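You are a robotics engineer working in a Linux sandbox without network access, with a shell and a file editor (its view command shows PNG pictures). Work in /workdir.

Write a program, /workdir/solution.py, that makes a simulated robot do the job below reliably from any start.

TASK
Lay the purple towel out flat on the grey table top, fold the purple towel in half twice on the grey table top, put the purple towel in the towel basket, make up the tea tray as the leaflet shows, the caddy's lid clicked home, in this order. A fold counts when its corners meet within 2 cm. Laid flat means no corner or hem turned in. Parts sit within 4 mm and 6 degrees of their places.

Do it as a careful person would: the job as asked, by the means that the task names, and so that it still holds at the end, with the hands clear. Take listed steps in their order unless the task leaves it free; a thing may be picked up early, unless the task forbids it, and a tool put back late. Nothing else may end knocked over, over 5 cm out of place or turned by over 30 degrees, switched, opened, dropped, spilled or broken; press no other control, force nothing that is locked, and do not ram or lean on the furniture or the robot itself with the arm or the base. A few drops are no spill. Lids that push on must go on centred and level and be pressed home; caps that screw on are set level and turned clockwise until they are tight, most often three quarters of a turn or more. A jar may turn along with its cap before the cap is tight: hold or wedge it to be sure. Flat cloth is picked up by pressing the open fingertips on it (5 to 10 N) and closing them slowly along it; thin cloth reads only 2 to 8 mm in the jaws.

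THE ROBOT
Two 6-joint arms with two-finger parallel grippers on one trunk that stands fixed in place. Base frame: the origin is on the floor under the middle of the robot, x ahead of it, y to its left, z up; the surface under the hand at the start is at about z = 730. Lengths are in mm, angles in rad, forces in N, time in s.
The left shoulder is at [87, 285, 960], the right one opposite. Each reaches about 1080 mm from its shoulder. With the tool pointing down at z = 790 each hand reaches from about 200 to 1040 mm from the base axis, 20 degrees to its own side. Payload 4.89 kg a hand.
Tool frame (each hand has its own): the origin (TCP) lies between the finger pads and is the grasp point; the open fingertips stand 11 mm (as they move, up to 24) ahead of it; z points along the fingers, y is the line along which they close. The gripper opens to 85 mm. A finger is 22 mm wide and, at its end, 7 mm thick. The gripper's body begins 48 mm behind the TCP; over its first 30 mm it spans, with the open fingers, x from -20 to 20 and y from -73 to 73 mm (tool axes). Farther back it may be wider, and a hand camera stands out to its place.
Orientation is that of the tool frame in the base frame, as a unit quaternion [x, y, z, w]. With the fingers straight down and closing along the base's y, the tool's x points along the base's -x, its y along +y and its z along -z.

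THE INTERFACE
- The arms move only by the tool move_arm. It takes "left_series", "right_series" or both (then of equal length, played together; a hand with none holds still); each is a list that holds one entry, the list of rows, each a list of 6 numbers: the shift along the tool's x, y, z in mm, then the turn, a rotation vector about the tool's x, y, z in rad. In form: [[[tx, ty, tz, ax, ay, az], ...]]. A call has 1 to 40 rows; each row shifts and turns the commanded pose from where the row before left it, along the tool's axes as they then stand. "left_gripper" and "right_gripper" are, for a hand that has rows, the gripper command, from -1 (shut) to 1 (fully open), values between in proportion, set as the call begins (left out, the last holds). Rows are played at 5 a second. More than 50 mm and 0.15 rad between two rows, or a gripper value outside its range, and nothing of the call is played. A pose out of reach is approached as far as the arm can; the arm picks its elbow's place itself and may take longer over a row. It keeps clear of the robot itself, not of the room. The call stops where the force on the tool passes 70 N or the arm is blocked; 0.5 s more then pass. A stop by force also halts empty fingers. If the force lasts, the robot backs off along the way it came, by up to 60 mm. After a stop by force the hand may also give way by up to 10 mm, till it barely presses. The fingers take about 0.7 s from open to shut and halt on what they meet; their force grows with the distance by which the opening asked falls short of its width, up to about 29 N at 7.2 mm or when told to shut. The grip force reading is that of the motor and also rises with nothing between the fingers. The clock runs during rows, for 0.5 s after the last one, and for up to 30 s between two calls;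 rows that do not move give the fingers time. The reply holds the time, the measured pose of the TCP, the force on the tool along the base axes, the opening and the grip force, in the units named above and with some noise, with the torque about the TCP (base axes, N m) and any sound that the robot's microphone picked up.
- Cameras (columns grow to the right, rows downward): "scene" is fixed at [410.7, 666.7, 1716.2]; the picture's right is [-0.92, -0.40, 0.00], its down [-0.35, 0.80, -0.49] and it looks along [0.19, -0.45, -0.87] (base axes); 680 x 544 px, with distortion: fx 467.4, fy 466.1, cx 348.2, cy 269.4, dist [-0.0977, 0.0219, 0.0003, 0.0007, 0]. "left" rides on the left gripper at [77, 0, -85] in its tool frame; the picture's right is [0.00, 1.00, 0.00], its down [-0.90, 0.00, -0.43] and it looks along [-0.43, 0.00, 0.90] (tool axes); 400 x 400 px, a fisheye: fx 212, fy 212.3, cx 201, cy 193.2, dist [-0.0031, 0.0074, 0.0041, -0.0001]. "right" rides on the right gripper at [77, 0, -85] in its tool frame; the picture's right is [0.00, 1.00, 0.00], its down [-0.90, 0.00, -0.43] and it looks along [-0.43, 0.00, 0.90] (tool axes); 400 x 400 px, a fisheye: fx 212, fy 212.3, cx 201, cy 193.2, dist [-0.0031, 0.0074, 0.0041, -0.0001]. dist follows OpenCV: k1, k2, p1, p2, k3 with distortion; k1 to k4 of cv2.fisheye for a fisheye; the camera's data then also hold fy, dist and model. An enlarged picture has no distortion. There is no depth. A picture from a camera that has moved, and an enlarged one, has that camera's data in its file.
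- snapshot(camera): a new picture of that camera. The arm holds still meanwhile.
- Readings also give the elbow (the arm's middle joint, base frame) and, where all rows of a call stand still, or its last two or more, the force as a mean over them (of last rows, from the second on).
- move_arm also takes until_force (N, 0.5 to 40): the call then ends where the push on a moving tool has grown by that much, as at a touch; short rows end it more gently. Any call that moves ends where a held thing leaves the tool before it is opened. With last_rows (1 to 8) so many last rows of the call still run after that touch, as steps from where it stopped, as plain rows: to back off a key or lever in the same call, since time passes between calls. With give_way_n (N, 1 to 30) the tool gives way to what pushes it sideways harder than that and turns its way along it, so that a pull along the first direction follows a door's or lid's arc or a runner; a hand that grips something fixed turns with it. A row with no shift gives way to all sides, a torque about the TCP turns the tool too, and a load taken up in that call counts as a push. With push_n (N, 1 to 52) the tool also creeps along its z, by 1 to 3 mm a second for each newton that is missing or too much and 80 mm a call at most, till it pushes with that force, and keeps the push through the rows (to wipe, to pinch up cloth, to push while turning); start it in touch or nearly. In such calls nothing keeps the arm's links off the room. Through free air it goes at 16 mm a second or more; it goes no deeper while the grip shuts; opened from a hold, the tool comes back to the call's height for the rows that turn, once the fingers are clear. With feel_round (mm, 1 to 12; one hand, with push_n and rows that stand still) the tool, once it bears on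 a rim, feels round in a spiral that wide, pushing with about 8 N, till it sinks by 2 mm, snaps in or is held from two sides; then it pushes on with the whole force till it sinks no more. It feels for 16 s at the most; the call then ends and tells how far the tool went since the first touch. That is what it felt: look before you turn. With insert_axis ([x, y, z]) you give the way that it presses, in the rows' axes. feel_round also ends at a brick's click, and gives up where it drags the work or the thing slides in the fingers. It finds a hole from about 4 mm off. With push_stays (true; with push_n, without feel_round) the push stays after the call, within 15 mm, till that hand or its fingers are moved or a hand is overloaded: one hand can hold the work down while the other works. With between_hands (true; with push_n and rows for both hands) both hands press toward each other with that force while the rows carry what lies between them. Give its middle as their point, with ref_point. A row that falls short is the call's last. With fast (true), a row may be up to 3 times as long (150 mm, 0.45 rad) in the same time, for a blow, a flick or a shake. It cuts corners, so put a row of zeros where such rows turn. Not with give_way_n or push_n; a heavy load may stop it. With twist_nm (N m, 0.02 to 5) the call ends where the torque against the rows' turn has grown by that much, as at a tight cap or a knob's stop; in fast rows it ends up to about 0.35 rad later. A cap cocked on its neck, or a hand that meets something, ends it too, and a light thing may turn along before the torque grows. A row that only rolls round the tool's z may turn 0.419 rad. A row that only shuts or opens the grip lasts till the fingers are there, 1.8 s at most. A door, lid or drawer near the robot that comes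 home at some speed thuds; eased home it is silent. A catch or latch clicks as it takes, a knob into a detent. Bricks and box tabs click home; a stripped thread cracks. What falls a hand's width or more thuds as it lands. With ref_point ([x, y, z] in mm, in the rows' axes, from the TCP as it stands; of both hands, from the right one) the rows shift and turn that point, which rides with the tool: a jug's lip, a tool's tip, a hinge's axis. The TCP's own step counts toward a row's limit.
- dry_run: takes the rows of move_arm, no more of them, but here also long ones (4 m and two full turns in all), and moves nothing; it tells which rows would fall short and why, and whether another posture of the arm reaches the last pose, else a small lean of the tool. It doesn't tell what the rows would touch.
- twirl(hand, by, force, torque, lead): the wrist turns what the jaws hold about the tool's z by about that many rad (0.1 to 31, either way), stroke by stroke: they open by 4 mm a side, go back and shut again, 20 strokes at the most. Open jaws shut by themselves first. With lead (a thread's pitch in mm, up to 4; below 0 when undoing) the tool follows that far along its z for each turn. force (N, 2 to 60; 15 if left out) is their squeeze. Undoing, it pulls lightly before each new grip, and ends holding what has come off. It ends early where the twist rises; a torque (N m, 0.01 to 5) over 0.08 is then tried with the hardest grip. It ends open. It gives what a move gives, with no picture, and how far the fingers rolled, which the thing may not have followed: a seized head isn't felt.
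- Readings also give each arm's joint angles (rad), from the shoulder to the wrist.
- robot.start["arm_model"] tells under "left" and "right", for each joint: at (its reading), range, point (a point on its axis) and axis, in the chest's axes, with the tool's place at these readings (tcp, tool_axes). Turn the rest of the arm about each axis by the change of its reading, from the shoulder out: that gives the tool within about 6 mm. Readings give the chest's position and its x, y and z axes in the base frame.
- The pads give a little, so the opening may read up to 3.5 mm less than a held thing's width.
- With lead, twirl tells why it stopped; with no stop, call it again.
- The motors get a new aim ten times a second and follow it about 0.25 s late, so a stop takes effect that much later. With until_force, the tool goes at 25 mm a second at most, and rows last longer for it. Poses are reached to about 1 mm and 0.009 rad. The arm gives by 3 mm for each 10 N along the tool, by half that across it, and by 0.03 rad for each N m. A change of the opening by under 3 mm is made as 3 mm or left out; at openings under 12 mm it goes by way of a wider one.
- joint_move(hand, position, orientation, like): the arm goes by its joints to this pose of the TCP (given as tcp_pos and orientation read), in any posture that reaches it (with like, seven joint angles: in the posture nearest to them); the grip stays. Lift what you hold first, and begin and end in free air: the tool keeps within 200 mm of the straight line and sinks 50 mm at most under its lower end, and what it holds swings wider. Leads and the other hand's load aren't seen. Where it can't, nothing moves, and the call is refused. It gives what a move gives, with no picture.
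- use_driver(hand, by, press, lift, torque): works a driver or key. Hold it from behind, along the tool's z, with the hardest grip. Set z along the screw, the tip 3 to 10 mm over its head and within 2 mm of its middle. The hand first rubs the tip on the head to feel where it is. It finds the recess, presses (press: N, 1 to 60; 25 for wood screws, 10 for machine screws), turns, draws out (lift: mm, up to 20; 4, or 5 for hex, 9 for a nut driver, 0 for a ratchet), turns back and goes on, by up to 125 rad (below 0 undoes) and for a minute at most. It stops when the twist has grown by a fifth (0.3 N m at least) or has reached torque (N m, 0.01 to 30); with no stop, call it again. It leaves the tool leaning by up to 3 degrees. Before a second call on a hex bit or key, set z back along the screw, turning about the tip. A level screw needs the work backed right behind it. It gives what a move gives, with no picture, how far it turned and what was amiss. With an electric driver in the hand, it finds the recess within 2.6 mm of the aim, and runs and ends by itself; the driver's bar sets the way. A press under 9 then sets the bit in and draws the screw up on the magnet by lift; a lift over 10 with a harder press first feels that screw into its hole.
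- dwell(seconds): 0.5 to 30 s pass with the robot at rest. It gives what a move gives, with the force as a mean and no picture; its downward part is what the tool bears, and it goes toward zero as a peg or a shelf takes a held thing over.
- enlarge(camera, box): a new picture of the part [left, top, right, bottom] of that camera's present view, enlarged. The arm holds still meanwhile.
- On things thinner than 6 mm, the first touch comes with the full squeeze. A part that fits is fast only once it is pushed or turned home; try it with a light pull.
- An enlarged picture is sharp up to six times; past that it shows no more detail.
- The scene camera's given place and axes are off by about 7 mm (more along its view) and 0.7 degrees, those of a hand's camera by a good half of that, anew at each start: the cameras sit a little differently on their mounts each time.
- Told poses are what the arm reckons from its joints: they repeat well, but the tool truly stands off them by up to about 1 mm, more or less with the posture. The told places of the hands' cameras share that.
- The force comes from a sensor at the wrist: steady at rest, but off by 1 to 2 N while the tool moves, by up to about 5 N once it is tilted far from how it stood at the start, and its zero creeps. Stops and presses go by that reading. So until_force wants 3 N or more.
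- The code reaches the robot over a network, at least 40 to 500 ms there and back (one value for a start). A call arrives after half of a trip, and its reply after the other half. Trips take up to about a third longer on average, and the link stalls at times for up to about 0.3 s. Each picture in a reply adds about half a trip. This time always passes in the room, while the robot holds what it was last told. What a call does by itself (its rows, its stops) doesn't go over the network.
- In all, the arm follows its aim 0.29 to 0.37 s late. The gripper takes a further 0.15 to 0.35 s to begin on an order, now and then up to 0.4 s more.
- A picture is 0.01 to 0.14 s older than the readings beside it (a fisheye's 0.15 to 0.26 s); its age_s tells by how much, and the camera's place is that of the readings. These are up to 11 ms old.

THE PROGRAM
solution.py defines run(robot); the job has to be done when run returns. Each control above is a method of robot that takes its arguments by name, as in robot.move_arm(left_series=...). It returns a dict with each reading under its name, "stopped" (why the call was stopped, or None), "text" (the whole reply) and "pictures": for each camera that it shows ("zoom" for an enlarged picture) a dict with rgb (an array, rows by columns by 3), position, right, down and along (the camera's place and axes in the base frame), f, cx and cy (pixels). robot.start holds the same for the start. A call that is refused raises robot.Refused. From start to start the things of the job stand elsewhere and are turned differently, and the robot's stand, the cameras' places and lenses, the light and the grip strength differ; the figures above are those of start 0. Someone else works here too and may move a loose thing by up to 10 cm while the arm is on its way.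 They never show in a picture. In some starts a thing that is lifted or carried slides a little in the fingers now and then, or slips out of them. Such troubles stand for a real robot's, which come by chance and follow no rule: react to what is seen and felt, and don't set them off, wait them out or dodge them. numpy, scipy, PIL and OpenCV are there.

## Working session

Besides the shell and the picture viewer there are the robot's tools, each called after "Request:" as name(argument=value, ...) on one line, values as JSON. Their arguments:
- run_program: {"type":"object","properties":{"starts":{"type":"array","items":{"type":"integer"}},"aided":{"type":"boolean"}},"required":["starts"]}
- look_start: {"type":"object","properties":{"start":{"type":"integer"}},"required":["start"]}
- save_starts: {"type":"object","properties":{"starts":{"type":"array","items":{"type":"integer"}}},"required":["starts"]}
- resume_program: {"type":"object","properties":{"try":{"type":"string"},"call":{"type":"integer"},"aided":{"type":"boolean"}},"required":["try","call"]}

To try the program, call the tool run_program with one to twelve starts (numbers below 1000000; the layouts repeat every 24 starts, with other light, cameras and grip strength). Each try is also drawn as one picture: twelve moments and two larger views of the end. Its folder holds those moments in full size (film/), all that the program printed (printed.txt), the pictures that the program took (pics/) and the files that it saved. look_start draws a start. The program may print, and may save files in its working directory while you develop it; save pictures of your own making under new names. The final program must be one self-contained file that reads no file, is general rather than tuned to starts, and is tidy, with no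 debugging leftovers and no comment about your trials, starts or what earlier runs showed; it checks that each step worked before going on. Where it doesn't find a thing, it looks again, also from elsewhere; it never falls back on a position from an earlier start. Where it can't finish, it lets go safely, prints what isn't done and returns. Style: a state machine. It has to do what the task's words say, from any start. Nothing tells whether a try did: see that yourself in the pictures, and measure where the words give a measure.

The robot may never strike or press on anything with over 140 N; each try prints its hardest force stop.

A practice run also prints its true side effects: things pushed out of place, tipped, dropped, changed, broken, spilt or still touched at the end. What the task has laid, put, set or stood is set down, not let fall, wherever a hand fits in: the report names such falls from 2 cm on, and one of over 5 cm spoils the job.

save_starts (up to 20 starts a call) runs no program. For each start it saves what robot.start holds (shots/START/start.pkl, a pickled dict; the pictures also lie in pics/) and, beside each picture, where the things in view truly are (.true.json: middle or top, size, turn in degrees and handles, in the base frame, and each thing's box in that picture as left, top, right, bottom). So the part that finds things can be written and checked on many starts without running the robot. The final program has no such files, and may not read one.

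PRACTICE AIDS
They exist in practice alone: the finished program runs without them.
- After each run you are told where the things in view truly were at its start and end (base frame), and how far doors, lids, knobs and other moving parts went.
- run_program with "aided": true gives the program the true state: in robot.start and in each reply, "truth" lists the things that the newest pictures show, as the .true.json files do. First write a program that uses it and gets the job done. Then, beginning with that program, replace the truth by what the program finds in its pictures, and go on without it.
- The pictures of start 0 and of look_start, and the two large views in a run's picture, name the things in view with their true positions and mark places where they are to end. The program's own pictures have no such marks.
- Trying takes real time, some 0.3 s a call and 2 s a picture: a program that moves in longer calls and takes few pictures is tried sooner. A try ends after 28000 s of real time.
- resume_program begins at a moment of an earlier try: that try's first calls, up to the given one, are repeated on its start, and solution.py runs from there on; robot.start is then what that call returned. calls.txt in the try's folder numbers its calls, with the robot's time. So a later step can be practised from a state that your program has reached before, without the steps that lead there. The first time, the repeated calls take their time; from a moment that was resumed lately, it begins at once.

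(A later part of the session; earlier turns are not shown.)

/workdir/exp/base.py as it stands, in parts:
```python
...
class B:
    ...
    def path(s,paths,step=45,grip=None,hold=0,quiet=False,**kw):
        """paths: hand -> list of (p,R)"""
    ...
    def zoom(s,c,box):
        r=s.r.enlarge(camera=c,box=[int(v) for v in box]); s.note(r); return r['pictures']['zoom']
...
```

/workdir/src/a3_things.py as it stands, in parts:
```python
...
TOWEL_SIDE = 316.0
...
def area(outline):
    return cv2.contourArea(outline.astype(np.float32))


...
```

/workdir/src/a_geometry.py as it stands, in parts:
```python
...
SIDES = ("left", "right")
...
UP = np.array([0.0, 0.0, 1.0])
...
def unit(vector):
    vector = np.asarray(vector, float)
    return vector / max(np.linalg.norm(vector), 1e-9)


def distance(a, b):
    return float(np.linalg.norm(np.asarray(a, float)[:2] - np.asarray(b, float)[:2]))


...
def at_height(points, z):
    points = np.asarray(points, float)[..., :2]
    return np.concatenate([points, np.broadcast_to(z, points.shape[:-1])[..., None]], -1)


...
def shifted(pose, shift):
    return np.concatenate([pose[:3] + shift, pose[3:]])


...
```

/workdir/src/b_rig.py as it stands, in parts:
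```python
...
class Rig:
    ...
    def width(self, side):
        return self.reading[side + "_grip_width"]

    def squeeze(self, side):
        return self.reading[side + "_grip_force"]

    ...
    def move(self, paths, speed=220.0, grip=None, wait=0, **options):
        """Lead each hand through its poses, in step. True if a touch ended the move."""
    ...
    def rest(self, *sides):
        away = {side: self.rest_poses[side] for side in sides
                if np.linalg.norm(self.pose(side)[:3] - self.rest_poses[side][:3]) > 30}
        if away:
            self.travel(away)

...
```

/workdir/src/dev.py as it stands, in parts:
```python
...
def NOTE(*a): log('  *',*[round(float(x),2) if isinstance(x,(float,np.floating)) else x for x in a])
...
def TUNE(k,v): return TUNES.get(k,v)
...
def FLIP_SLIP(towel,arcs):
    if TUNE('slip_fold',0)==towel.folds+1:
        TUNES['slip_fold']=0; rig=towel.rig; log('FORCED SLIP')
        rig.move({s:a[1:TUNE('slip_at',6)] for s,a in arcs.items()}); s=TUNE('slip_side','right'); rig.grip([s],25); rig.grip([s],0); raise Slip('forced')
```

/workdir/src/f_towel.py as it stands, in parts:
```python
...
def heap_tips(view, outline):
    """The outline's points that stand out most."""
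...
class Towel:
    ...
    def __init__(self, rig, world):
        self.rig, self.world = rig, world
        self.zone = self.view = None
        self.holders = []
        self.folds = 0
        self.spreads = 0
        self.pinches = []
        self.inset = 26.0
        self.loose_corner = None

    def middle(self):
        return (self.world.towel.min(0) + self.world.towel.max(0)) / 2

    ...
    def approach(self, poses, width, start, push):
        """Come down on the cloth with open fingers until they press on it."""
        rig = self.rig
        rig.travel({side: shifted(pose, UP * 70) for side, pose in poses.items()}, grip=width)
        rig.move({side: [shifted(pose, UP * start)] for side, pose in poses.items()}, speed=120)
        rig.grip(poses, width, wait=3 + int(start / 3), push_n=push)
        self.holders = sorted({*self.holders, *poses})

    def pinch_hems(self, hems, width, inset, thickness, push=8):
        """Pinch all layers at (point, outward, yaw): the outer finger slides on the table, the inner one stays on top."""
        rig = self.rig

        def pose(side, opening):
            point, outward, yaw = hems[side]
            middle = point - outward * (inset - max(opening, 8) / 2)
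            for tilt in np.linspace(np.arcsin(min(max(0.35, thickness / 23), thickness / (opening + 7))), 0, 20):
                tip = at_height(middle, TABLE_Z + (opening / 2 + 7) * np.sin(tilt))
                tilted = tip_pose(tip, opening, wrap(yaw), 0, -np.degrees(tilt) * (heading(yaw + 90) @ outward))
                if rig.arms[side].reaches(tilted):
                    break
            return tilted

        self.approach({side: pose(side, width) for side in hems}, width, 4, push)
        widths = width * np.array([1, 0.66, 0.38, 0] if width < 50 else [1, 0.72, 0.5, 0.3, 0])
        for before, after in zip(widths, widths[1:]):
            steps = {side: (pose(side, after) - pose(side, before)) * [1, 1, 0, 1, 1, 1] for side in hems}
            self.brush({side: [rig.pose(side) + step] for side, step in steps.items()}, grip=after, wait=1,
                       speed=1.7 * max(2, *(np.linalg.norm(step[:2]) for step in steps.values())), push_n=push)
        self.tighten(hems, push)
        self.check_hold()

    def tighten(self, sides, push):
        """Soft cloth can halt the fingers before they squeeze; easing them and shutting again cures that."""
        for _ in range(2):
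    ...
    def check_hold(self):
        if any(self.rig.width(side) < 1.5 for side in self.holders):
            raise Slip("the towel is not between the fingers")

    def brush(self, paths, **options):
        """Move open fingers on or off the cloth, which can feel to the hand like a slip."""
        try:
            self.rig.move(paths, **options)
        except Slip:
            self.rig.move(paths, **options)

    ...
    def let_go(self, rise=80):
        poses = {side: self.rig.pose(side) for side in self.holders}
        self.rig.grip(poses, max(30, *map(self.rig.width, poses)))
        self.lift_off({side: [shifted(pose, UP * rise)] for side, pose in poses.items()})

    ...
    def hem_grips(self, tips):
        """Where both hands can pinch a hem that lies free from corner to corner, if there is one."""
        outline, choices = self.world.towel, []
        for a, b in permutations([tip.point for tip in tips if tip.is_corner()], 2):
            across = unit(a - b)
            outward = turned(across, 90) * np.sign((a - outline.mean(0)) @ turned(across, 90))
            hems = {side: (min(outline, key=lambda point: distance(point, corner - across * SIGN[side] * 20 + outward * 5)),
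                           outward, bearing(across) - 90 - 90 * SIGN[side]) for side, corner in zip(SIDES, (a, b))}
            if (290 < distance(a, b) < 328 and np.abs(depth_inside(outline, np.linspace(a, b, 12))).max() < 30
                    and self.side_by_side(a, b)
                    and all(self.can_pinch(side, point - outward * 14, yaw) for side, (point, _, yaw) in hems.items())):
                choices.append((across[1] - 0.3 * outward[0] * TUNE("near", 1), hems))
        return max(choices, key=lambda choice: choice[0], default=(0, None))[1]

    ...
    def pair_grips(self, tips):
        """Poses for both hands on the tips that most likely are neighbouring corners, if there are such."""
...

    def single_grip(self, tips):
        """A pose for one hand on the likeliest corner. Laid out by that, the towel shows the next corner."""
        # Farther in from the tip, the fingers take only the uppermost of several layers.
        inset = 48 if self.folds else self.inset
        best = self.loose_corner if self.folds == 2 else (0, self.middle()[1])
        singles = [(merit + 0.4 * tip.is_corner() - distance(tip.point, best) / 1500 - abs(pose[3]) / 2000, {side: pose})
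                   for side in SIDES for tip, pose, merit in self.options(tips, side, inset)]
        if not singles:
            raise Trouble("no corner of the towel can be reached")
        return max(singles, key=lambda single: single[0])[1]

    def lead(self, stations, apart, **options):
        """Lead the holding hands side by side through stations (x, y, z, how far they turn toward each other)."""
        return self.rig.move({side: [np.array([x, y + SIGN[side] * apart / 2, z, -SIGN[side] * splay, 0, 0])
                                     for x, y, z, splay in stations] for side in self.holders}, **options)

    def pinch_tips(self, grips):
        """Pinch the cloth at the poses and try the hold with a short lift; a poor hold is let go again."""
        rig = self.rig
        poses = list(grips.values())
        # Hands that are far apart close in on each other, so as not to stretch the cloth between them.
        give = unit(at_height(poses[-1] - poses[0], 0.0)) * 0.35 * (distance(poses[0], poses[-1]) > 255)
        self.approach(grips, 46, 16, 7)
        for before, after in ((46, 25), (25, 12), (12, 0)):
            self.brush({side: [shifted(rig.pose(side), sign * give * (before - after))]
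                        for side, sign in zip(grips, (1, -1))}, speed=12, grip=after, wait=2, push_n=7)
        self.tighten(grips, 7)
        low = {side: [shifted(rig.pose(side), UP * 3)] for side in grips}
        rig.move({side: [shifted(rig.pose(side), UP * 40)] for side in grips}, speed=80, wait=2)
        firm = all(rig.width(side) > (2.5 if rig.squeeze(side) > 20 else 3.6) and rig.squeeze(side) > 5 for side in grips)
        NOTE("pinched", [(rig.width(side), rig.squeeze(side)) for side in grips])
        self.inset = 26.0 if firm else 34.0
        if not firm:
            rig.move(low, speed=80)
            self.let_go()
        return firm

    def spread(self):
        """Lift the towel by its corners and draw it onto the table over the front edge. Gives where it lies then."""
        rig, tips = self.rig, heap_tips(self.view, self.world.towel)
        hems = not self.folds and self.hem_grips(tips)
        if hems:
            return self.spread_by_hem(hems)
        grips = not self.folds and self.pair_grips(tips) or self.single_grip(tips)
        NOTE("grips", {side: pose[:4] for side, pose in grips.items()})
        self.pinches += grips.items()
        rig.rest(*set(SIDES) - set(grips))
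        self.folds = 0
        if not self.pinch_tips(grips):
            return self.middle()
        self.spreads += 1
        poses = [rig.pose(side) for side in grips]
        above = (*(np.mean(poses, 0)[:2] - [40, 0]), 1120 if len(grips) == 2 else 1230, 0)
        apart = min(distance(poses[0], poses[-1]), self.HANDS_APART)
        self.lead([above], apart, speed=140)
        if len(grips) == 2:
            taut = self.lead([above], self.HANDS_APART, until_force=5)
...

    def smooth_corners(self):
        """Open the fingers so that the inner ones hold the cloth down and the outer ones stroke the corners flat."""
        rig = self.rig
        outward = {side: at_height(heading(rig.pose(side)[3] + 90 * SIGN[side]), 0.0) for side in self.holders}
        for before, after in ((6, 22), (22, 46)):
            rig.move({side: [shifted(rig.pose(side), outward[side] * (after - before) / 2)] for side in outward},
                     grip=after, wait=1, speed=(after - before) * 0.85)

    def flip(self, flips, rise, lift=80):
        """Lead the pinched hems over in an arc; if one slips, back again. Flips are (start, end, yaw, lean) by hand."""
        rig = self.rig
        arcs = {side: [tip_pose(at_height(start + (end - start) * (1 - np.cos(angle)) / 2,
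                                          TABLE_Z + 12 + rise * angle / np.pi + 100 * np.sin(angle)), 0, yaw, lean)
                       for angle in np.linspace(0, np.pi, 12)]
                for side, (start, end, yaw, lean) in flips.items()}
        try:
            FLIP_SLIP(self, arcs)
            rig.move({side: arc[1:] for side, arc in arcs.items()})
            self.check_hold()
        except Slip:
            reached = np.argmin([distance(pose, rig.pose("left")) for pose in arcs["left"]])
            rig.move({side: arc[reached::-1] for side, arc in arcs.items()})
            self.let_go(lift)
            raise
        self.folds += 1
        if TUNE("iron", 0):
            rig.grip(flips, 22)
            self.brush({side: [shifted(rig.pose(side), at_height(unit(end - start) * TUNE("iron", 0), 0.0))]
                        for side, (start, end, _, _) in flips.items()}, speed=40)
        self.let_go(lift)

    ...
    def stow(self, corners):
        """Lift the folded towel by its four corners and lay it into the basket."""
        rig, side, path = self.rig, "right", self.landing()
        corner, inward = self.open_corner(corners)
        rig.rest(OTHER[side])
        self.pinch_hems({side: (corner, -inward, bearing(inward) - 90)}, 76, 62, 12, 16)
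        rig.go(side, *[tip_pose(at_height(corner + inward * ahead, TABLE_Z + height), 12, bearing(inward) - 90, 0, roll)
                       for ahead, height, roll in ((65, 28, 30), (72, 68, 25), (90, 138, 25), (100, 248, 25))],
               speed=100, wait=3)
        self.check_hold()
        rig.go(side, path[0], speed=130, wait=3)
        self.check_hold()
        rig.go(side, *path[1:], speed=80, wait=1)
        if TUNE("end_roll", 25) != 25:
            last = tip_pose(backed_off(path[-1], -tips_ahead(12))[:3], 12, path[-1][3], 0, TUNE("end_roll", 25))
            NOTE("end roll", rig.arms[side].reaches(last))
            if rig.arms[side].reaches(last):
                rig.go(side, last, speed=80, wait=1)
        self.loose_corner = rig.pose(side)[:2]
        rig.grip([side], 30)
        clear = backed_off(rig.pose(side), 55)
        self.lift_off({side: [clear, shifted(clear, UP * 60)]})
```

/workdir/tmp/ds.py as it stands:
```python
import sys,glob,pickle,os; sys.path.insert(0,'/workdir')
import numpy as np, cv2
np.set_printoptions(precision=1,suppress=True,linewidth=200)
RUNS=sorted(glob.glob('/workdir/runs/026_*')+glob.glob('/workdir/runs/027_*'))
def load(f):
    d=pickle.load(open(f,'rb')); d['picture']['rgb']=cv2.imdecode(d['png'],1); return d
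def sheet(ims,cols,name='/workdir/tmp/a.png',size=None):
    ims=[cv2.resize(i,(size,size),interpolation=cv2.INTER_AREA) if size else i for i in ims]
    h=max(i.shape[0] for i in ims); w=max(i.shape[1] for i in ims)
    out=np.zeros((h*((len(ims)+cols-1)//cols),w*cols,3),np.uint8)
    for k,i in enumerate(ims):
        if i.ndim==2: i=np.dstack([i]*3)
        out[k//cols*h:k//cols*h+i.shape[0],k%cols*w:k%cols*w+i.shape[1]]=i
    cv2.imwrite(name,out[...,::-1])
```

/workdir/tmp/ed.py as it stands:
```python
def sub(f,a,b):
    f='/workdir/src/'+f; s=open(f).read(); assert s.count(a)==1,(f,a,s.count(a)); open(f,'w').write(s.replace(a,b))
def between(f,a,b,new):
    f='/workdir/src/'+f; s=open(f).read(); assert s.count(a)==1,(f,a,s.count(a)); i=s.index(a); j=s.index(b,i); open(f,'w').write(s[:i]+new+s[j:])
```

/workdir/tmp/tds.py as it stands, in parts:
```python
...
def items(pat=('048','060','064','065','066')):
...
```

View /workdir/tmp/a.png

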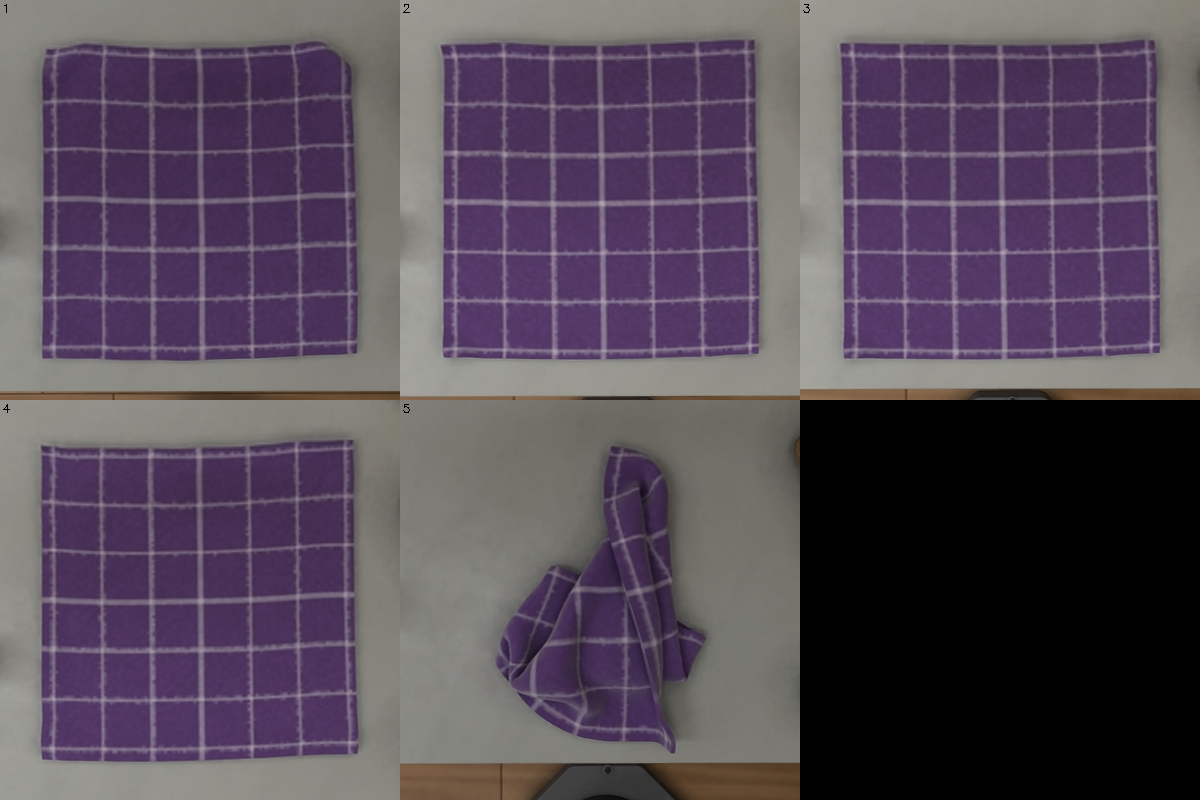

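```bash
cd /workdir; python3 - <<'E'
import sys; sys.path.insert(0,'tmp')
from ed import *
f='f_towel.py'
between(f,'    def pinch_tips(self, grips):','    def smooth_corners(self):','''    def pinch_tips(self, grips):
        """Gather the cloth between upright fingers at the poses."""
        rig = self.rig
        poses = list(grips.values())
        # Hands that are far apart close in on each other, so as not to stretch the cloth between them.
        give = unit(at_height(poses[-1] - poses[0], 0.0)) * 0.35 * (distance(poses[0], poses[-1]) > 255)
        self.approach(grips, 46, 16, 7)
        for before, after in ((46, 25), (25, 12), (12, 0)):
            self.brush({side: [shifted(rig.pose(side), sign * give * (before - after))]
                        for side, sign in zip(grips, (1, -1))}, speed=12, grip=after, wait=2, push_n=7)
        self.tighten(grips, 7)

    def holds_firmly(self):
        """Try the hold with a short lift; a poor hold is let go again."""
        rig = self.rig
        low = {side: [shifted(rig.pose(side), UP * 3)] for side in self.holders}
        self.brush({side: [shifted(rig.pose(side), UP * 40)] for side in low}, speed=80, wait=2)
        NOTE("pinched", [(rig.width(side), rig.squeeze(side)) for side in low])
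        if all(rig.width(side) > (2.5 if rig.squeeze(side) > 20 else 3.3) and rig.squeeze(side) > 7 for side in low):
            return True
        rig.move(low, speed=80)
        self.let_go()
        return False

    def spread(self):
        """Lift the towel by a free hem, two corners or one, and lay it out. Gives where it lies then."""
        rig, tips = self.rig, heap_tips(self.view, self.world.towel)
        doubled = self.folds or self.by_hem and area(self.world.towel) < 0.62 * TOWEL_SIDE ** 2
        hems = not doubled and self.hem_grips(tips)
        self.by_hem = False
        if hems:
            NOTE("hem grips", {side: (point, yaw) for side, (point, _, yaw) in hems.items()})
            self.pinches += [(side, point) for side, (point, _, _) in hems.items()]
            self.pinch_hems(hems, 40, 34, 4)
        else:
            # Farther in from the tip, the fingers take only the uppermost of several layers.
            grips = not doubled and self.pair_grips(tips) or self.single_grip(tips, 48 if doubled else self.inset)
            NOTE("grips", {side: pose[:4] for side, pose in grips.items()})
            self.pinches += grips.items()
            rig.rest(*set(SIDES) - set(grips))
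            self.pinch_tips(grips)
        self.folds, self.inset = 0, 34.0
        if not self.holds_firmly():
            return self.middle()
        self.spreads, self.inset, self.by_hem = self.spreads + 1, 26.0, bool(hems)
        poses = [rig.pose(side) for side in self.holders]
        x, y = np.mean(poses, 0)[:2]
        above = (np.clip(x - 40, self.world.front + 80, 720), y, 1120 if len(poses) == 2 else 1230, 90 * self.by_hem)
        apart = min(distance(poses[0], poses[-1]) - 5 * self.by_hem, 272 if hems else self.HANDS_APART)
        self.lead([above], apart, speed=140)
        if len(poses) == 2 and not hems:
            taut = self.lead([above], self.HANDS_APART, until_force=5)
            apart = distance(rig.pose("left"), rig.pose("right")) - 10 * taut
        self.check_hold()
        self.lay_out(apart)
        return self.zone

    def lay_out(self, apart):
        """Lay the hanging towel on the folding place. Two hands draw it over the table's front edge, which smooths it."""
        front, y = self.world.front, self.zone[1]
        high = max(self.rig.pose(side)[2] for side in self.holders)
        if len(self.holders) == 2:
            far = front + self.NEAR_HEM + (280 if self.by_hem else 271)
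            first, second, last = (90, 90, 90) if self.by_hem else (0, 22, 45)
            self.lead([(front - 40, y, high, first), (front - 40, y, 950, first)], apart, speed=200, wait=2)
            self.lead([(front + 62, y, 860, first), (front + 162, y, 800, second),
                       (far - 20 * self.by_hem, y, 775, last), (far, y, 761, last)], apart, speed=125)
        else:
            # A single corner is drawn slantwise across the place, turned otherwise each time.
            splay = (45, 90, 0, 135)[self.spreads % 4]
            NOTE("twist", splay)
            self.lead([(front + 45, y + 125, high, splay)], 0, speed=200, wait=2)
            self.lead([(front + 45 + 250 * share, y + 125 - 255 * share, z, splay)
                       for share, z in ((0.15, 1090), (0.45, 900), (0.8, 795), (1, 775), (1, 761))], 0, speed=125)
        self.smooth_corners()
        self.let_go()

''')
between(f,'    def single_grip(self, tips):','        best = self.loose','''    def single_grip(self, tips, inset):
        """A pose for one hand on the likeliest corner. Laid out by that, the towel shows the next corner."""
''')
sub(f,'''        self.spreads = 0
''','''        self.spreads = 0
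        self.by_hem = False
''')
sub(f,'''                choices.append((across[1] - 0.3 * outward[0] * TUNE("near", 1), hems))''','''                choices.append((across[1] - 0.3 * outward[0], hems))''')
sub(f,'''            self.pinches += [(side, point) for side, (point, _, _) in hems.items()]
''','')
sub(f,'''        self.tighten(hems, push)
        self.check_hold()
''','''        self.tighten(hems, push)
''')
sub(f,'''        try:
            FLIP_SLIP(self, arcs)
''','''        self.check_hold()
        try:
            FLIP_SLIP(self, arcs)
''')
sub(f,'''76, 62, 12, 16)
''','''76, 62, 12, 16)
        self.check_hold()
''')
E
grep -n "def survey" -A75 src/c_survey.py; sed -n 1,75p src/c_survey.py
```

```text
128:    def survey(self):
129-        """Find the tray, the basket, the towel and all loose parts. Gives the kinds not found."""
130-        world, shots = self.world, []
131-        if world.front is None:
132-            self.find_table()
133-        for nudge, least_score in ((0, 0.36), (90, 0.26)):
134-            shots += self.sweep(nudge)
135-            for side in set(SIDES) - self.calibrated:
136-                self.calibrate(side, self.candidates(shots, self.ROUND_KINDS))
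137-            missing = self._read(shots, least_score)
138-            if not missing:
139-                break
140-        if {"leaflet", "tray", "basket"} & set(missing):
141-            raise Trouble("not found: " + ", ".join(missing))
142-        return missing
143-
144-    def _read(self, shots, least_score):
145-        world = self.world
146-        world.leaflet = self.find_leaflet(shots)
147-        if world.leaflet is None:
148-            return ["leaflet"]
149-        trays = self.candidates(shots, ["tray"])
150-        baskets = self.candidates(shots, ["basket"]) or self.candidates(shots, ["full basket"])
151-        NOTE("trays", [round(t[0], 2) for t in trays], "baskets", [round(t[0], 2) for t in baskets])
152-        if not (trays and baskets):
153-            return ["basket" if trays else "tray"]
154-        tray = trays[0][2]
155-        if world.top_parts():
156-            # With its rings covered, the tray looks the same either way round.
157-            tray[3] = world.tray[3] + wrap(tray[3] - world.tray[3], 180)
158-        world.set_tray(tray)
159-        world.basket = baskets[0][2]
160-        outlines = [towel_outline(self.rig.view(side, picture), target, TABLE_Z + 8, world.tray)[0]
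161-                    for side, picture, target in shots]
162-        world.towel = max((outline for outline in outlines if outline is not None), key=area, default=None)
163-        world.parts = [part for part in world.parts if part.step is not None]
164-        wanted = [step.kind for step in LEAFLET if not world.seated(step)]
165-        for lying, on_tray in product((False, True), repeat=2):
166-            kinds = [kind for kind in LYING if upright(kind) in wanted] if lying else set(wanted)
167-            for score, kind, place in self.candidates(shots, kinds, TABLE_Z + TRAY_FLOOR * on_tray):
168-                if (upright(kind) in wanted and score > least_score + 0.14 * (on_tray or lying)
169-                        and (box_gap(place, world.tray, world.tray[3], TRAY_HALF) < 0) == on_tray
170-                        and all(distance(place, part.place) > 36 for part in world.parts)):
171-                    world.parts.append(Part(kind, place))
172-                    wanted.remove(upright(kind))
173-        return wanted + ["towel"] * (world.towel is None)
174-
175-    def measure(self, kind, place):
176-        """The exact place of the tray or the basket, from a close look."""
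177-        view = self.rig.look(self.rig.nearer(place), place, 170, 310)
178-        found = confirm(view, kind, place, 12, 3)
179-        if found is None:
180-            raise Trouble(f"the {kind} is not where it was")
181-        return found
182-
183-    def measure_tray(self):
184-        self.world.set_tray(self.measure("tray rim", self.world.tray))
185-
186-    def check_seat(self, part):
187-        """See that a part which nothing covers sits in its place; if not, it counts as loose again."""
188-        rig, world, seat = self.rig, self.world, part.place
189-        view = rig.picture(rig.nearer(world.tray), seat[:3] + UP * 25, 115 if part.kind == "teapot" else 70)
190-        found = confirm(view, part.kind, seat, 8, 8 * (part.kind == "sweet"))
191-        KEEP_PART(view, part, seat, found)
192-        if found is None:
193-            world.parts.remove(part)
194-            raise Trouble(f"the {part.kind} is not in its place")
195-        if part.kind == "teapot":
196-            found[3] = teapot_yaw(view, found) or found[3]
197-        askew = abs(wrap(found[3] - seat[3]))
198-        NOTE("check", part.kind, found[:2] - seat[:2], askew)
199-        # What is still off after being set anew is most likely an error of measure.
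200-        if distance(found, seat) > 3.9 + self.reseated[part.step] or askew > 5 + self.reseated[part.step] / 2:
201-            self.reseated[part.step] += 1
202-            part.place, part.step = found, None
203-            raise Replan(f"the {part.kind} sits too far off its place")
# -------------------------------------------------------------------- survey

class Surveyor:
    """Finds the table and the things on it with the hands' cameras."""

    ROUND_KINDS = ("cup", "caddy", "outer lid", "teapot lid", "strainer", "inner lid")

    def __init__(self, rig, world):
        self.rig, self.world = rig, world
        self.calibrated = set()
        self.reseated = Counter()

    def find_table(self):
        """Learn the table's grey and find its front and left edges; the rest follows from its size."""
        for side, y in (("right", -180), ("left", 320)):
            self.rig.greys[side] = None
            self.rig.greys[side] = self.rig.look(side, np.array([760, y]), 190, 420).grey
        for target in ((540, 660), (540, 520), (540, 800), (640, 660), (440, 660)):
            view = self.rig.look("left", np.array(target), 230, 430)
            across = ticks(230, 1.0)
            front = self._edge(view, [line((x, target[1] - 200, TABLE_Z), (x, target[1] - 90, TABLE_Z), 20)
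                                      for x in target[0] + across], np.array([1, 0, 0]))
            if front is None:
                continue
            left = self._edge(view, [line((front[0] + 20, y, TABLE_Z), (front[0] + 150, y, TABLE_Z), 20)
                                     for y in target[1] + across], np.array([0, -1, 0]))
            if left is not None:
                self.world.front, self.world.left = front[0] + TABLE_MARGIN, left[1] - TABLE_MARGIN
                self.world.right = left[1] - TABLE_LENGTH + TABLE_MARGIN
                self.rig.arms["right"].right_limit = self.world.right + 30
                return
        raise Trouble("the table's corner was not found")

    @staticmethod
    def _edge(view, lines, inward):
        lines = np.array(lines)
        bare = [view.share("plain", lines + inward * depth) * view.share("no dark", lines + inward * depth)
                for depth in (4, 9, -4, -9)]
        scores = view.edge_strength(lines, inward, 1.5).mean(-1) * (np.mean(bare[:2], 0) - np.mean(bare[2:], 0))
        return lines[scores.argmax(), 0] if scores.max() > 0.15 else None

    def sweep(self, nudge):
        """Pictures of the whole table, as (hand, picture, target)."""
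        world, shots = self.world, []
        for column, y in enumerate(np.linspace(world.left - 140, world.right + 140, 5)):
            side = "left" if y > 0 else "right"
            for depth in (130, 400)[::1 if column % 2 == 0 else -1]:
                target = np.array([world.front + depth, y, TABLE_Z])
                view = self.rig.look(side, target, 215, 420 - abs(nudge), (0, nudge))
                shots.append((side, view.picture, target))
        return shots

    def find_leaflet(self, shots):
        """The middle and turn of the standing leaflet's foot: a long, bright edge at the back."""
        world, found = self.world, []
        views = [self.rig.view(side, picture) for side, picture, _ in shots]
        grid = at_height(np.stack(np.meshgrid(ticks(110, 2), ticks(600, 6), indexing="ij"), -1), TABLE_Z)
        for yaw in ticks(10, 1):
            points = turned(grid, yaw) + [world.front + 510, (world.left + world.right) / 2, 0]
            edges = sum(view.edge_strength(points, turned((1, 0, 0), yaw), 3, BRIGHTER) for view in views)
            edges = edges / np.maximum(sum(view.shows(points) for view in views), 1)
            scores = cv2.blur(edges, (int(LEAFLET_WIDTH / 6), 1), borderType=cv2.BORDER_CONSTANT)
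            found.append((scores.max(), *points.reshape(-1, 3)[scores.argmax()], yaw))
        score, *place = max(found)
        NOTE("leaflet", score, np.array(place))
        return np.array(place) if score > 0.2 else None

    def candidates(self, shots, kinds, z=TABLE_Z):
        """Every likely sighting on the table as (score, kind, place), best first."""
        world, found = self.world, []
        for side, picture, target in shots:
            view = self.rig.view(side, picture)
            for kind in kinds:
                for place, score in spot(view, kind, at_height(target, z), 250, 2):
                    if 0 < place[0] - world.front < 570 and world.right < place[1] < world.left:
```

```bash
cd /workdir; cat src/a2_view.py; ls runs/067_start205/pics | head -20
```

```text
# ------------------------------------------------------------------ pictures

# Colours as a range of hue and a least saturation, both taken against the table's grey.
COLOURS = {"purple": (-100, -35, 0.15), "red": (-30, 15, 0.14), "clay": (5, 32, 0.18),
           "copper": (32, 60, 0.22), "warm": (10, 110, 0.16), "yellow": (55, 110, 0.16),
           "green": (120, 205, 0.11)}
# Greys as a greatest saturation; steel takes on some colour from what it mirrors.
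GREYS = {"plain": 0.17, "steel": 0.3}
# Changes across an edge, as weights of red, green and blue.
BRIGHTER = (1 / 3, 1 / 3, 1 / 3)
LESS_RED = (-1, 0.5, 0.5)


class View:
    """A picture with its camera, corrected for how the camera sits on its mount."""

    def __init__(self, picture, mount=np.zeros(6), grey=None):
        self.picture = picture
        self.rgb = np.asarray(picture["rgb"])
        axes = np.array([picture["right"], picture["down"], picture["along"]], float).T
        self.position = picture["position"] + axes @ mount[:3]
        self.axes = axes @ rotation(np.radians(mount[3:]))
        self.focal = np.array([picture["f"], picture.get("fy", picture["f"])], float)
        self.middle = np.array([picture["cx"], picture["cy"]], float)
        self.fisheye = picture["dist"] if picture.get("model") == "fisheye" else None
        self.tones = np.log(cv2.GaussianBlur(self.rgb.astype(np.float32), (0, 0), 0.8) + 12)
        self.grey = self._commonest_grey() if grey is None else grey
        self.masks = {}

    def _commonest_grey(self):
        tones = self.tones.reshape(-1, 3)
        tones = tones[tones[:, 1] > np.median(tones[:, 1]) - 0.3]
        tints = -np.diff(tones, axis=1)
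        tint = np.array([0.05, 0.09])
        for window in (0.22, 0.12, 0.06, 0.04):
            apart = np.linalg.norm(tints - tint, axis=1)
            near = apart <= max(window, apart.min())
            tint = np.median(tints[near], 0)
        return np.median(tones[near, 1]) + np.array([tint[0], 0, -tint[1]])

    def mask(self, colour):
        """Where the picture has one of COLOURS or GREYS, is "dark", or has "no ..." of these."""
        if colour not in self.masks:
            red, green, blue = np.moveaxis(self.tones - self.grey, -1, 0)
            saturation = np.hypot(red - green, green - blue)
            if colour.startswith("no "):
                found = self.mask(colour[3:]) == 0
            elif colour == "dark":
                found = green < -0.55
            elif colour in GREYS:
                found = saturation < GREYS[colour]
            else:
                first, last, least = COLOURS[colour]
                hue = np.degrees(np.arctan2(green - blue, red - green))
                found = ((hue - first) % 360 < last - first) & (saturation > least)
            self.masks[colour] = found.astype(np.float32)
        return self.masks[colour]

    def project(self, points):
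        local = (np.asarray(points, float) - self.position) @ self.axes
        if self.fisheye is None:
            return local[..., :2] / np.maximum(local[..., 2:], 1e-3) * self.focal + self.middle
        off_axis = np.linalg.norm(local[..., :2], axis=-1, keepdims=True) + 1e-9
        angle = np.arctan2(off_axis, local[..., 2:])
        bent = angle * np.polyval([*self.fisheye[::-1], 1], angle ** 2)
        return local[..., :2] / off_axis * bent * self.focal + self.middle

    def sample(self, image, points):
        """An image's values where points appear in it; zero outside of it."""
        pixels = self.project(points).astype(np.float32).reshape(-1, points.shape[-2], 2)
        image = np.asarray(image, np.float32)
        values = [cv2.remap(image, pixels[first:first + 30000], None, cv2.INTER_LINEAR)
                  for first in range(0, len(pixels), 30000)]
        return np.concatenate(values).reshape(points.shape[:-1] + image.shape[2:])

    def shows(self, points, margin=2):
        pixels = self.project(points)
        return np.all((pixels > margin) & (pixels < self.rgb.shape[0] - 1 - margin), -1)

    def share(self, colour, points):
        """The share of points that have a colour; zero unless half of them are in view."""
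        seen = self.shows(points).sum(-1)
        having = self.sample(self.mask(colour), points).sum(-1)
        return np.where(2 * seen >= points.shape[-2], having / np.maximum(seen, 1), 0)

    def edge_strength(self, points, normals, blur, change=None):
        """How clearly the picture changes along the normals (in any way, or in the given one), up to 1."""
        ahead, behind = points + normals * blur, points - normals * blur
        step = self.sample(self.tones, ahead) - self.sample(self.tones, behind)
        step = np.linalg.norm(step, axis=-1) if change is None else step @ change
        return step / (np.abs(step) + 0.2) * self.shows(ahead) * self.shows(behind)

    def fit(self, shape, place, span, turn_span=0.0, depth_span=None):
        """Move a shape's outline onto the picture's edges, coarse to fine. A place is (x, y, z, yaw).

        Gives the place at its first height, how clear the edges are, and how much
        farther along the line of sight the outline's size says that it is.
        """
        outline, depth_span = shape.outline, depth_span or shape.depth_span
        lift = UP * outline[0, :, 2].mean()
        middle, yaw, depth = place[:3] + lift, place[3], 0.0
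        sight = np.linalg.norm(middle - self.position)
        pixel = sight / self.focal[0]
        size = np.linalg.norm(outline[0, :, :2], axis=-1).max()
        step = min(span / 4, 1.2 + size / 100)
        while True:
            turn_step, depth_step = np.degrees(step / size), step * sight / size / 2
            middles = level_grid(middle, span, step, middle[2]).reshape(-1, 3)
            trials = []
            for turn, deeper in product(yaw + ticks(turn_span, turn_step),
                                        depth + ticks(depth_span, depth_step)):
                points, normals = turned(outline, turn)
                origins = middles + (middles - self.position) * deeper / sight - lift
                scores = self.edge_strength(points + origins[:, None], normals,
                                            max(step * 0.7, pixel), shape.change).mean(-1)
                trials.append((scores.max(), tuple(middles[scores.argmax()]), turn, deeper))
            score, middle, yaw, depth = max(trials)
            if step < 0.2:
                break
            span, turn_span, depth_span = step, min(turn_step, turn_span), min(depth_step, depth_span)
            step /= 2.5
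        points, normals = turned(outline, yaw)
        points = points + middle + (middle - self.position) * depth / sight - lift
        clutter = self.edge_strength(points, turned(normals, 90), pixel, shape.change).mean()
        return np.array([*(middle - lift), yaw]), score - clutter, depth

    def find(self, shape, centre, radius, count=1):
        """The best places of a shape round a point (x, y, z of its foot), with their scores."""
        spots = level_grid(centre, radius, shape.spacing, centre[2]).reshape(-1, 3)
        spots = spots[self.shows(spots + UP * shape.outline[0, :, 2].mean())]
        found = []
        for yaw in np.arange(0, shape.period or 1, shape.turn_step or 1):
            left, merit = spots, np.ones(len(spots))
            for colour, points, least in shape.patches:
                if len(left):
                    share = self.share(colour, turned(points, yaw) + left[:, None])
                    left, merit = left[share >= least], (merit * np.minimum(share / least, 1.25))[share >= least]
            if len(left):
                points, normals = turned(shape.outline, yaw)
                merit *= self.edge_strength(points + left[:, None], normals,
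                                            shape.spacing * 0.6, shape.change).mean(-1)
                found += [(value, *spot, yaw) for value, spot in zip(merit, left)]
        found = np.array(sorted(found, reverse=True)).reshape(-1, 5)[:, 1:]
        results = []
        while len(found) and len(results) < count + 2:
            place, score, _ = self.fit(shape, found[0], shape.spacing * 1.2, shape.turn_step)
            results.append((place, score))
            found = found[(np.linalg.norm(found[:, :2] - found[0, :2], axis=1) > shape.spacing * 2.5)
                          | (np.abs(wrap(found[:, 3] - found[0, 3])) > 45)]
        best = []
        for place, score in sorted(results, key=lambda result: -result[1]):
            if score > shape.least_score and all(distance(place, other) > 40 for other, _ in best):
                best.append((place, score))
        return best[:count]


def ticks(span, step):
    count = np.ceil(span / step - 1e-6)
    return np.linspace(-span, span, int(2 * count + 1))


def level_grid(centre, span, step, z):
    axis = ticks(span, step)
    return at_height(np.stack(np.meshgrid(axis, axis), -1) + centre[:2], z)


def circle(radius, z, centre=(0, 0), count=48):
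    """An outline: points and the normals at them."""
    normals = at_height(heading(np.arange(count) * 360 / count), 0.0)
    return np.array([normals * radius + [*centre, z], normals])


def rectangle(half, z, centre=(0, 0), spacing=8.0, corner=3.0):
    sides = []
    for quarter in range(4):
        depth, length = half[quarter % 2], half[1 - quarter % 2] - corner
        along = np.linspace(-length, length, int(2 * length / spacing) + 2)
        sides.append(turned([[(depth, y, z) for y in along], [(1, 0, 0)] * len(along)], 90 * quarter))
    outline = joined(*sides)
    outline[0, :, :2] += centre
    return outline


def dark_ring(inner, outer, z, centre):
    inside = circle(inner, z, centre, 24)
    return joined(np.array([inside[0], -inside[1]]), circle(outer, z, centre, 24))


def joined(*outlines):
    return np.concatenate(outlines, 1)


def ring(inner, outer, z, count=24):
    """Points spread evenly over a level ring or disc."""
    order = np.arange(count)
    radii = np.sqrt(inner ** 2 + (outer ** 2 - inner ** 2) * (order + 0.5) / count)
    return at_height(heading(order * 137.5) * radii[:, None], z)


def line(start, end, count=8):
    return np.linspace(start, end, count, dtype=float)


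@dataclass
class Shape:
    """How a thing looks from above: its edges, and patches of (colour, points, least share)."""

    outline: np.ndarray
    patches: list
    change: tuple = None
    least_score: float = 0.25
    spacing: float = 4.0
    period: float = 0.0
    turn_step: float = 0.0
    depth_span: float = 4.0


000_left.json
000_left.png
000_right.json
000_right.png
000_scene.json
000_scene.png
004_zoom.json
004_zoom.png
006_zoom.json
006_zoom.png
009_zoom.json
009_zoom.png
011_zoom.json
011_zoom.png
014_zoom.json
014_zoom.png
018_zoom.json
018_zoom.png
020_zoom.json
020_zoom.png
```

```bash
cd /workdir; sed -n 1,203p src/a3_things.py; sed -n 75,127p src/c_survey.py; cd tmp; python3 - <<'E'
from ds import *
fs=sorted(glob.glob('/workdir/runs/067_start205/pics/*zoom.png'))[:16]
ims=[]
for f in fs:
    im=cv2.resize(cv2.imread(f)[...,::-1],(350,350)); cv2.putText(im,f[-12:-9],(2,12),0,0.5,(255,0,0)); ims.append(im)
sheet(ims,4)
E
```

```text
# -------------------------------------------------------------------- things
# Each thing is described in its own frame: the origin is the middle of its foot.

TRAY_HALF = np.array([120.0, 90.0])
TRAY_FLOOR = 8.0
BASKET_HALF = np.array([105.0, 105.0])
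TEAPOT_SEAT, CADDY_SEAT, SWEET_SEAT = (-45, 22), (66, 42), (-62, -60)
CUP_SEATS = ((15, -50), (80, -35))
TOWEL_SIDE = 316.0
LEAFLET_WIDTH = 420.0
HANDLE_SIDES = np.array([line((9 * side, -56, 44), (11.5 * side, -77, 53), 10) for side in (-1, 1)])
RIM_FROM_SWEET = rectangle(TRAY_HALF, 20 - TRAY_FLOOR, -np.array(SWEET_SEAT), spacing=3)
BASKET_RIM = joined(rectangle(BASKET_HALF, 28, corner=20), rectangle(BASKET_HALF - 4, 28, corner=20))

SHAPES = {
    "teapot": Shape(joined(circle(27.8, 60), circle(31, 60, count=24)),
                    [("clay", ring(31, 39, 52), 0.55), ("dark", ring(0, 22, 60), 0.5)]),
    "strainer": Shape(joined(circle(23.6, 38), circle(31.2, 38)),
                      [("dark", ring(12, 22, 38), 0.15), ("steel", ring(0, 30, 38), 0.85),
                       ("no dark", ring(25.5, 29.5, 38), 0.6), ("no green", ring(0, 22, 38), 0.7)]),
    "teapot lid": Shape(circle(29, 8),
                        [("clay", ring(0, 25, 10), 0.8), ("no clay", ring(34, 40, 8), 0.7)]),
    "caddy": Shape(joined(circle(22.2, 64.5), circle(24.8, 64.5, count=24)),
                   [("dark", ring(0, 18, 64), 0.8), ("no warm", ring(0, 18, 64), 0.6),
                    ("warm", circle(27.5, 50, count=24)[0], 0.12)]),
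    "inner lid": Shape(joined(circle(25, 8), circle(6.3, 17.5, count=24)),
                       [("yellow", ring(0, 4, 16, 8), 0.6), ("steel", ring(12, 22, 8), 0.7)]),
    "outer lid": Shape(circle(28.7, 31),
                       [("warm", ring(0, 25, 31), 0.6), ("copper", ring(0, 26, 31), 0.2),
                        ("no clay", ring(0, 25, 31), 0.6), ("no warm", ring(40, 46, 20), 0.5)]),
    "cup": Shape(joined(circle(24.8, 56), circle(27.5, 56, count=24)),
                 [("green", ring(17, 26, 56), 0.6), ("no warm", circle(27.5, 50, count=24)[0], 0.92)]),
    "sweet": Shape(rectangle((40, 10), 17, spacing=4),
                   [("yellow", line((-36, 0, 17), (-28, 0, 17), 3), 0.6),
                    ("yellow", line((28, 0, 17), (36, 0, 17), 3), 0.6),
                    ("no yellow", line((-16, 0, 17), (16, 0, 17)), 0.7),
                    ("no yellow", rectangle((54, 25), 10, spacing=20)[0], 0.7)],
                   period=180, turn_step=8),
    "tray": Shape(joined(rectangle(TRAY_HALF, 20, spacing=12),
                         dark_ring(29.2, 33.6, 10, TEAPOT_SEAT), dark_ring(29.8, 34.2, 10, CADDY_SEAT),
                         *[dark_ring(19.2, 23.5, 10, seat) for seat in CUP_SEATS]),
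                  [("red", rectangle(TRAY_HALF - 8, 14, spacing=120, corner=25)[0], 0.55),
                   ("red", rectangle(TRAY_HALF - 6, 16, spacing=30)[0], 0.55),
                   ("no red", rectangle(TRAY_HALF + 12, 16, spacing=30)[0], 0.85)],
                  change=BRIGHTER, least_score=0.2, spacing=8, period=360, turn_step=4, depth_span=0),
    "tray rim": Shape(rectangle(TRAY_HALF, 20, spacing=5),
                      [("red", rectangle(TRAY_HALF - 6, 16, spacing=30)[0], 0.55)], change=LESS_RED, depth_span=0),
    "basket": Shape(BASKET_RIM,
                    [("warm", rectangle(BASKET_HALF - 12, 20, spacing=120, corner=15)[0], 0.85),
                     ("yellow", ring(0, 90, 4), 0.5),
                     ("no warm", rectangle(BASKET_HALF + 14, 20, spacing=30)[0], 0.7)],
                    least_score=0.15, spacing=8, period=90, turn_step=4.5),
    "full basket": Shape(BASKET_RIM,
                         [("purple", ring(0, 60, 20, 8), 0.3),
                          ("warm", rectangle(BASKET_HALF - 6, 24, spacing=30)[0], 0.4),
                          ("no warm", rectangle(BASKET_HALF + 14, 20, spacing=30)[0], 0.7)],
                         least_score=0.12, spacing=8, period=90, turn_step=4.5),
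    "large ring": Shape(dark_ring(29.5, 33.9, 3, (0, 0)), [], change=BRIGHTER),
    "small ring": Shape(dark_ring(19.2, 23.5, 3, (0, 0)), [], change=BRIGHTER),
    "tray corner": Shape(RIM_FROM_SWEET[:, np.linalg.norm(RIM_FROM_SWEET[0], axis=1) < 80], [],
                         change=LESS_RED, depth_span=0),
}


@dataclass
class Build:
    """A part's bulk as upright discs (x, y, radius, height), and how the fingers hold it."""

    discs: list
    tip_z: float
    width: float

    def fills(self, opening):
        return abs(opening - self.width) < min(5.0, 0.6 * self.width)


BUILDS = {
    "teapot": Build([(0, 0, 45, 52), (0, 0, 32, 60), (-54, 0, 11, 62),
                     (0, -54, 11, 54), (0, -66, 12, 60), (0, -77, 13, 66)], 46, 5.7),
    "strainer": Build([(0, 0, 32, 38)], 34, 62),
    "teapot lid": Build([(0, 0, 29, 14), (0, 0, 9, 29)], 19, 15.6),
    "caddy": Build([(0, 0, 29, 64)], 30, 58),
    "inner lid": Build([(0, 0, 25, 8), (0, 0, 7, 18)], 9, 12.9),
    "outer lid": Build([(0, 0, 29, 31)], 15, 56.7),
    "cup": Build([(0, 0, 28, 56)], 36, 55),
    "sweet": Build([(x, 0, 12.5, 17) for x in (-30, -15, 0, 15, 30)], 9, 20),
    "lying cup": Build([(0, 0, 36, 54)], 26, 54),
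    "lying caddy": Build([(0, 0, 42, 58)], 29, 58),
}
# Parts that can fall over, as their colour and rings (x, radius) along the level axis from foot to mouth.
# Their builds give the height of that axis.
LYING = {"lying cup": ("green", ((-28, 18), (-12, 24.5), (28, 27.5))),
         "lying caddy": ("warm", ((-32, 29), (10, 29), (32, 24.8)))}


@dataclass(frozen=True)
class Step:
    """A step of the leaflet: what goes where on the tray, how high, and into what.

    A part that touches higher above its place than the slack is not in; the rim is that much above it.
    The play in its socket is used to bring it nearer to its place on the tray.
    """

    kind: str
    seat: tuple
    z: float
    socket: str
    socket_z: float = TRAY_FLOOR
    slack: float = 2.8
    rim: float = 6.5
    play: float = 0.0


LEAFLET = [
    Step("teapot", TEAPOT_SEAT, TRAY_FLOOR, "large ring"),
    Step("strainer", TEAPOT_SEAT, 32, "teapot", slack=7, rim=32, play=0.6),
    Step("teapot lid", TEAPOT_SEAT, 63, "strainer", 32, play=1.5),
    Step("caddy", CADDY_SEAT, TRAY_FLOOR, "large ring"),
    Step("inner lid", CADDY_SEAT, 66, "caddy"),
    Step("outer lid", CADDY_SEAT, 58, "inner lid", 66, slack=7, rim=16.5),
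    Step("cup", CUP_SEATS[0], TRAY_FLOOR, "small ring"),
    Step("cup", CUP_SEATS[1], TRAY_FLOOR, "small ring"),
    Step("sweet", SWEET_SEAT, TRAY_FLOOR, "tray corner"),
]


def upright(kind):
    return kind.replace("lying ", "")


def teapot_yaw(view, place):
    """The turn at which the handle's two sides lie on edges with clay between them, or None."""
    yaws = np.arange(0, 360, 0.5)
    sides = np.array([turned(HANDLE_SIDES, yaw) for yaw in yaws]) + place[:3]
    normals = at_height(heading(yaws), 0.0)[:, None, None]
    edges = np.sqrt(view.edge_strength(sides, normals, 1.2).mean(-1).prod(-1))
    scores = edges * view.share("clay", sides.mean(1))
    return yaws[scores.argmax()] if scores.max() > 0.35 else None


def sweet_yaw(view, place):
    """The turn at which the label's first and densest character lies toward -x."""
    patch = at_height(np.stack(np.meshgrid(np.linspace(-20, -12, 17), ticks(7, 0.5)), -1), 17)
    inks = []
    for yaw in (place[3], place[3] + 180):
        light = view.sample(view.tones.mean(-1), turned(patch, yaw) + place[:3])
        ink = light.max(0) - light
        inks.append(ink.mean() / np.sqrt(ink.max() + 1e-6))
    return place[3] + 180 * int(np.argmax(inks))


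def patch_outlines(mask, points):
    """The outlines of the patches in a mask that was sampled at a grid of points."""
    mask = cv2.morphologyEx(mask.astype(np.uint8), cv2.MORPH_CLOSE, np.ones((5, 5), np.uint8))
    contours, _ = cv2.findContours(mask, cv2.RETR_EXTERNAL, cv2.CHAIN_APPROX_NONE)
    return [points[contour[:, 0, 1], contour[:, 0, 0], :2] for contour in contours]


def lying_places(view, kind, centre, radius):
    """Where patches of colour have the silhouette of a part on its side: a list of (place, score)."""
    (colour, rings), z = LYING[kind], BUILDS[kind].tip_z
    surface = np.array([(x, r * cos, z + r * sin) for x, r in rings for cos, sin in heading(np.arange(0, 360, 15))])
    directions = heading(np.arange(0, 360, 10)).T

    def misfit(unknowns, extent):
        rays = local_point(np.insert(unknowns, 2, centre[2]), surface) - view.position
        drawn = view.position + rays * (centre[2] + z - view.position[2]) / rays[:, 2:]
        excess = (drawn[:, :2] @ directions).max(0) - extent
        return excess - np.clip(excess.mean(), -1.5, 1.5)

    found, points = [], level_grid(centre, radius + 50, 1.2, centre[2] + z)
    for patch in patch_outlines(view.sample(view.mask(colour), points) > 0.5, points):
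        if 1500 < area(patch) < 6000 and distance(patch.mean(0), centre) < radius:
            fits = [least_squares(misfit, [*patch.mean(0), yaw], args=[(patch @ directions).max(0)])
                    for yaw in range(0, 360, 45)]
            best = min(fits, key=lambda fit: fit.cost)
            found.append((np.insert(best.x, 2, centre[2]), 1 - best.fun.std() / 2.5))
    return sorted((each for each in found if each[1] > 0.25), key=lambda each: -each[1])


def spot(view, kind, centre, radius, count=1):
    """Where things of a kind are round a point: a list of (place, score)."""
    if kind in LYING:
        return lying_places(view, kind, centre, radius)[:count]
    found = []
    for place, score in view.find(SHAPES[kind], centre, radius, count):
        yaw = {"teapot": teapot_yaw, "sweet": sweet_yaw}.get(kind, lambda *_: place[3])(view, place)
        if yaw is not None:
            found.append((np.array([*place[:3], wrap(yaw)]), score))
    return found


def confirm(view, kind, place, span=8.0, turn_span=0.0):
    """The exact place of a thing that is expected close to a place, or None."""
    if kind in LYING:
        return next((found for found, _ in lying_places(view, kind, place, span + 10)), None)
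    shape = SHAPES[kind]
    place, score = view.fit(shape, place, span, turn_span)[:2]
    for colour, points, least in shape.patches[:1]:
        if view.share(colour, local_point(place, points)) < 0.7 * least:
            return None
    return place if score > shape.least_score else None

                    if 0 < place[0] - world.front < 570 and world.right < place[1] < world.left:
                        found.append((score, kind, place))
        return sorted(found, key=lambda sighting: -sighting[0])

    def calibrate(self, side, sightings):
        """Learn how a camera sits on its hand by seeing one part from several sides."""
        arm = self.rig.arms[side]
        stations = [(0, 0, 0, 875), (90, 40, -60, 875), (150, 20, 50, 875), (-90, 0, 0, 875), (-60, 30, 0, 1040)]

        def poses(place):
            found = []
            for yaw, x, y, z in stations:
                choices = (np.array([*(place[:2] + turned((x + dx, y + dy), yaw)), z, yaw, 0, 0])
                           for dx, dy in ((0, 0), (0, 70), (0, -70), (70, 0), (70, 70), (70, -70)))
                found += [pose for pose in choices if arm.reaches(pose)][:1]
            return found

        ranked = sorted((sighting for sighting in sightings if sighting[0] > 0.45),
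                        key=lambda sighting: -len(poses(sighting[2])))
        for _, kind, place in ranked[:3]:
            seen = []
            for pose in poses(place):
                self.rig.make_way(side, pose)
                self.rig.travel({side: pose}, wait=3)
                middle = place[:3] + UP * SHAPES[kind].outline[0, :, 2].mean()
                view = View(self.rig.picture(side, middle, 60).picture)
                fitted, score, depth = view.fit(SHAPES[kind], place, 20, depth_span=12)
                if score > 0.25:
                    point = at_height(fitted, middle[2])
                    seen.append((view, point + unit(point - view.position) * depth))
            if len(seen) >= 3:
                mount, misfit = self._solve_mount(seen, middle[2])
                if misfit < 3:
                    self.rig.mounts[side] = mount
                    self.calibrated.add(side)
                    return
        raise Trouble(f"the {side} camera could not be calibrated")

    @staticmethod
    def _solve_mount(seen, z):
        def misfits(unknowns):
            mount, point = unknowns[:6], at_height(unknowns[6:], z)
            parts = [mount[:3] / 4.0, mount[3:] / 0.45]
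            for view, sighted in seen:
                measured = (sighted - view.position) @ view.axes
                expected = ((point - view.position) @ view.axes - mount[:3]) @ rotation(np.radians(mount[3:]))
                far = np.linalg.norm(expected)
                parts += [(unit(measured) * far - expected) / 0.4, [(np.linalg.norm(measured) / far - 1) / 0.012]]
            return np.concatenate(parts)

        result = least_squares(misfits, [0] * 6 + list(seen[0][1][:2]), loss="soft_l1")
        return result.x[:6], np.abs(result.fun[6:]).max()
```

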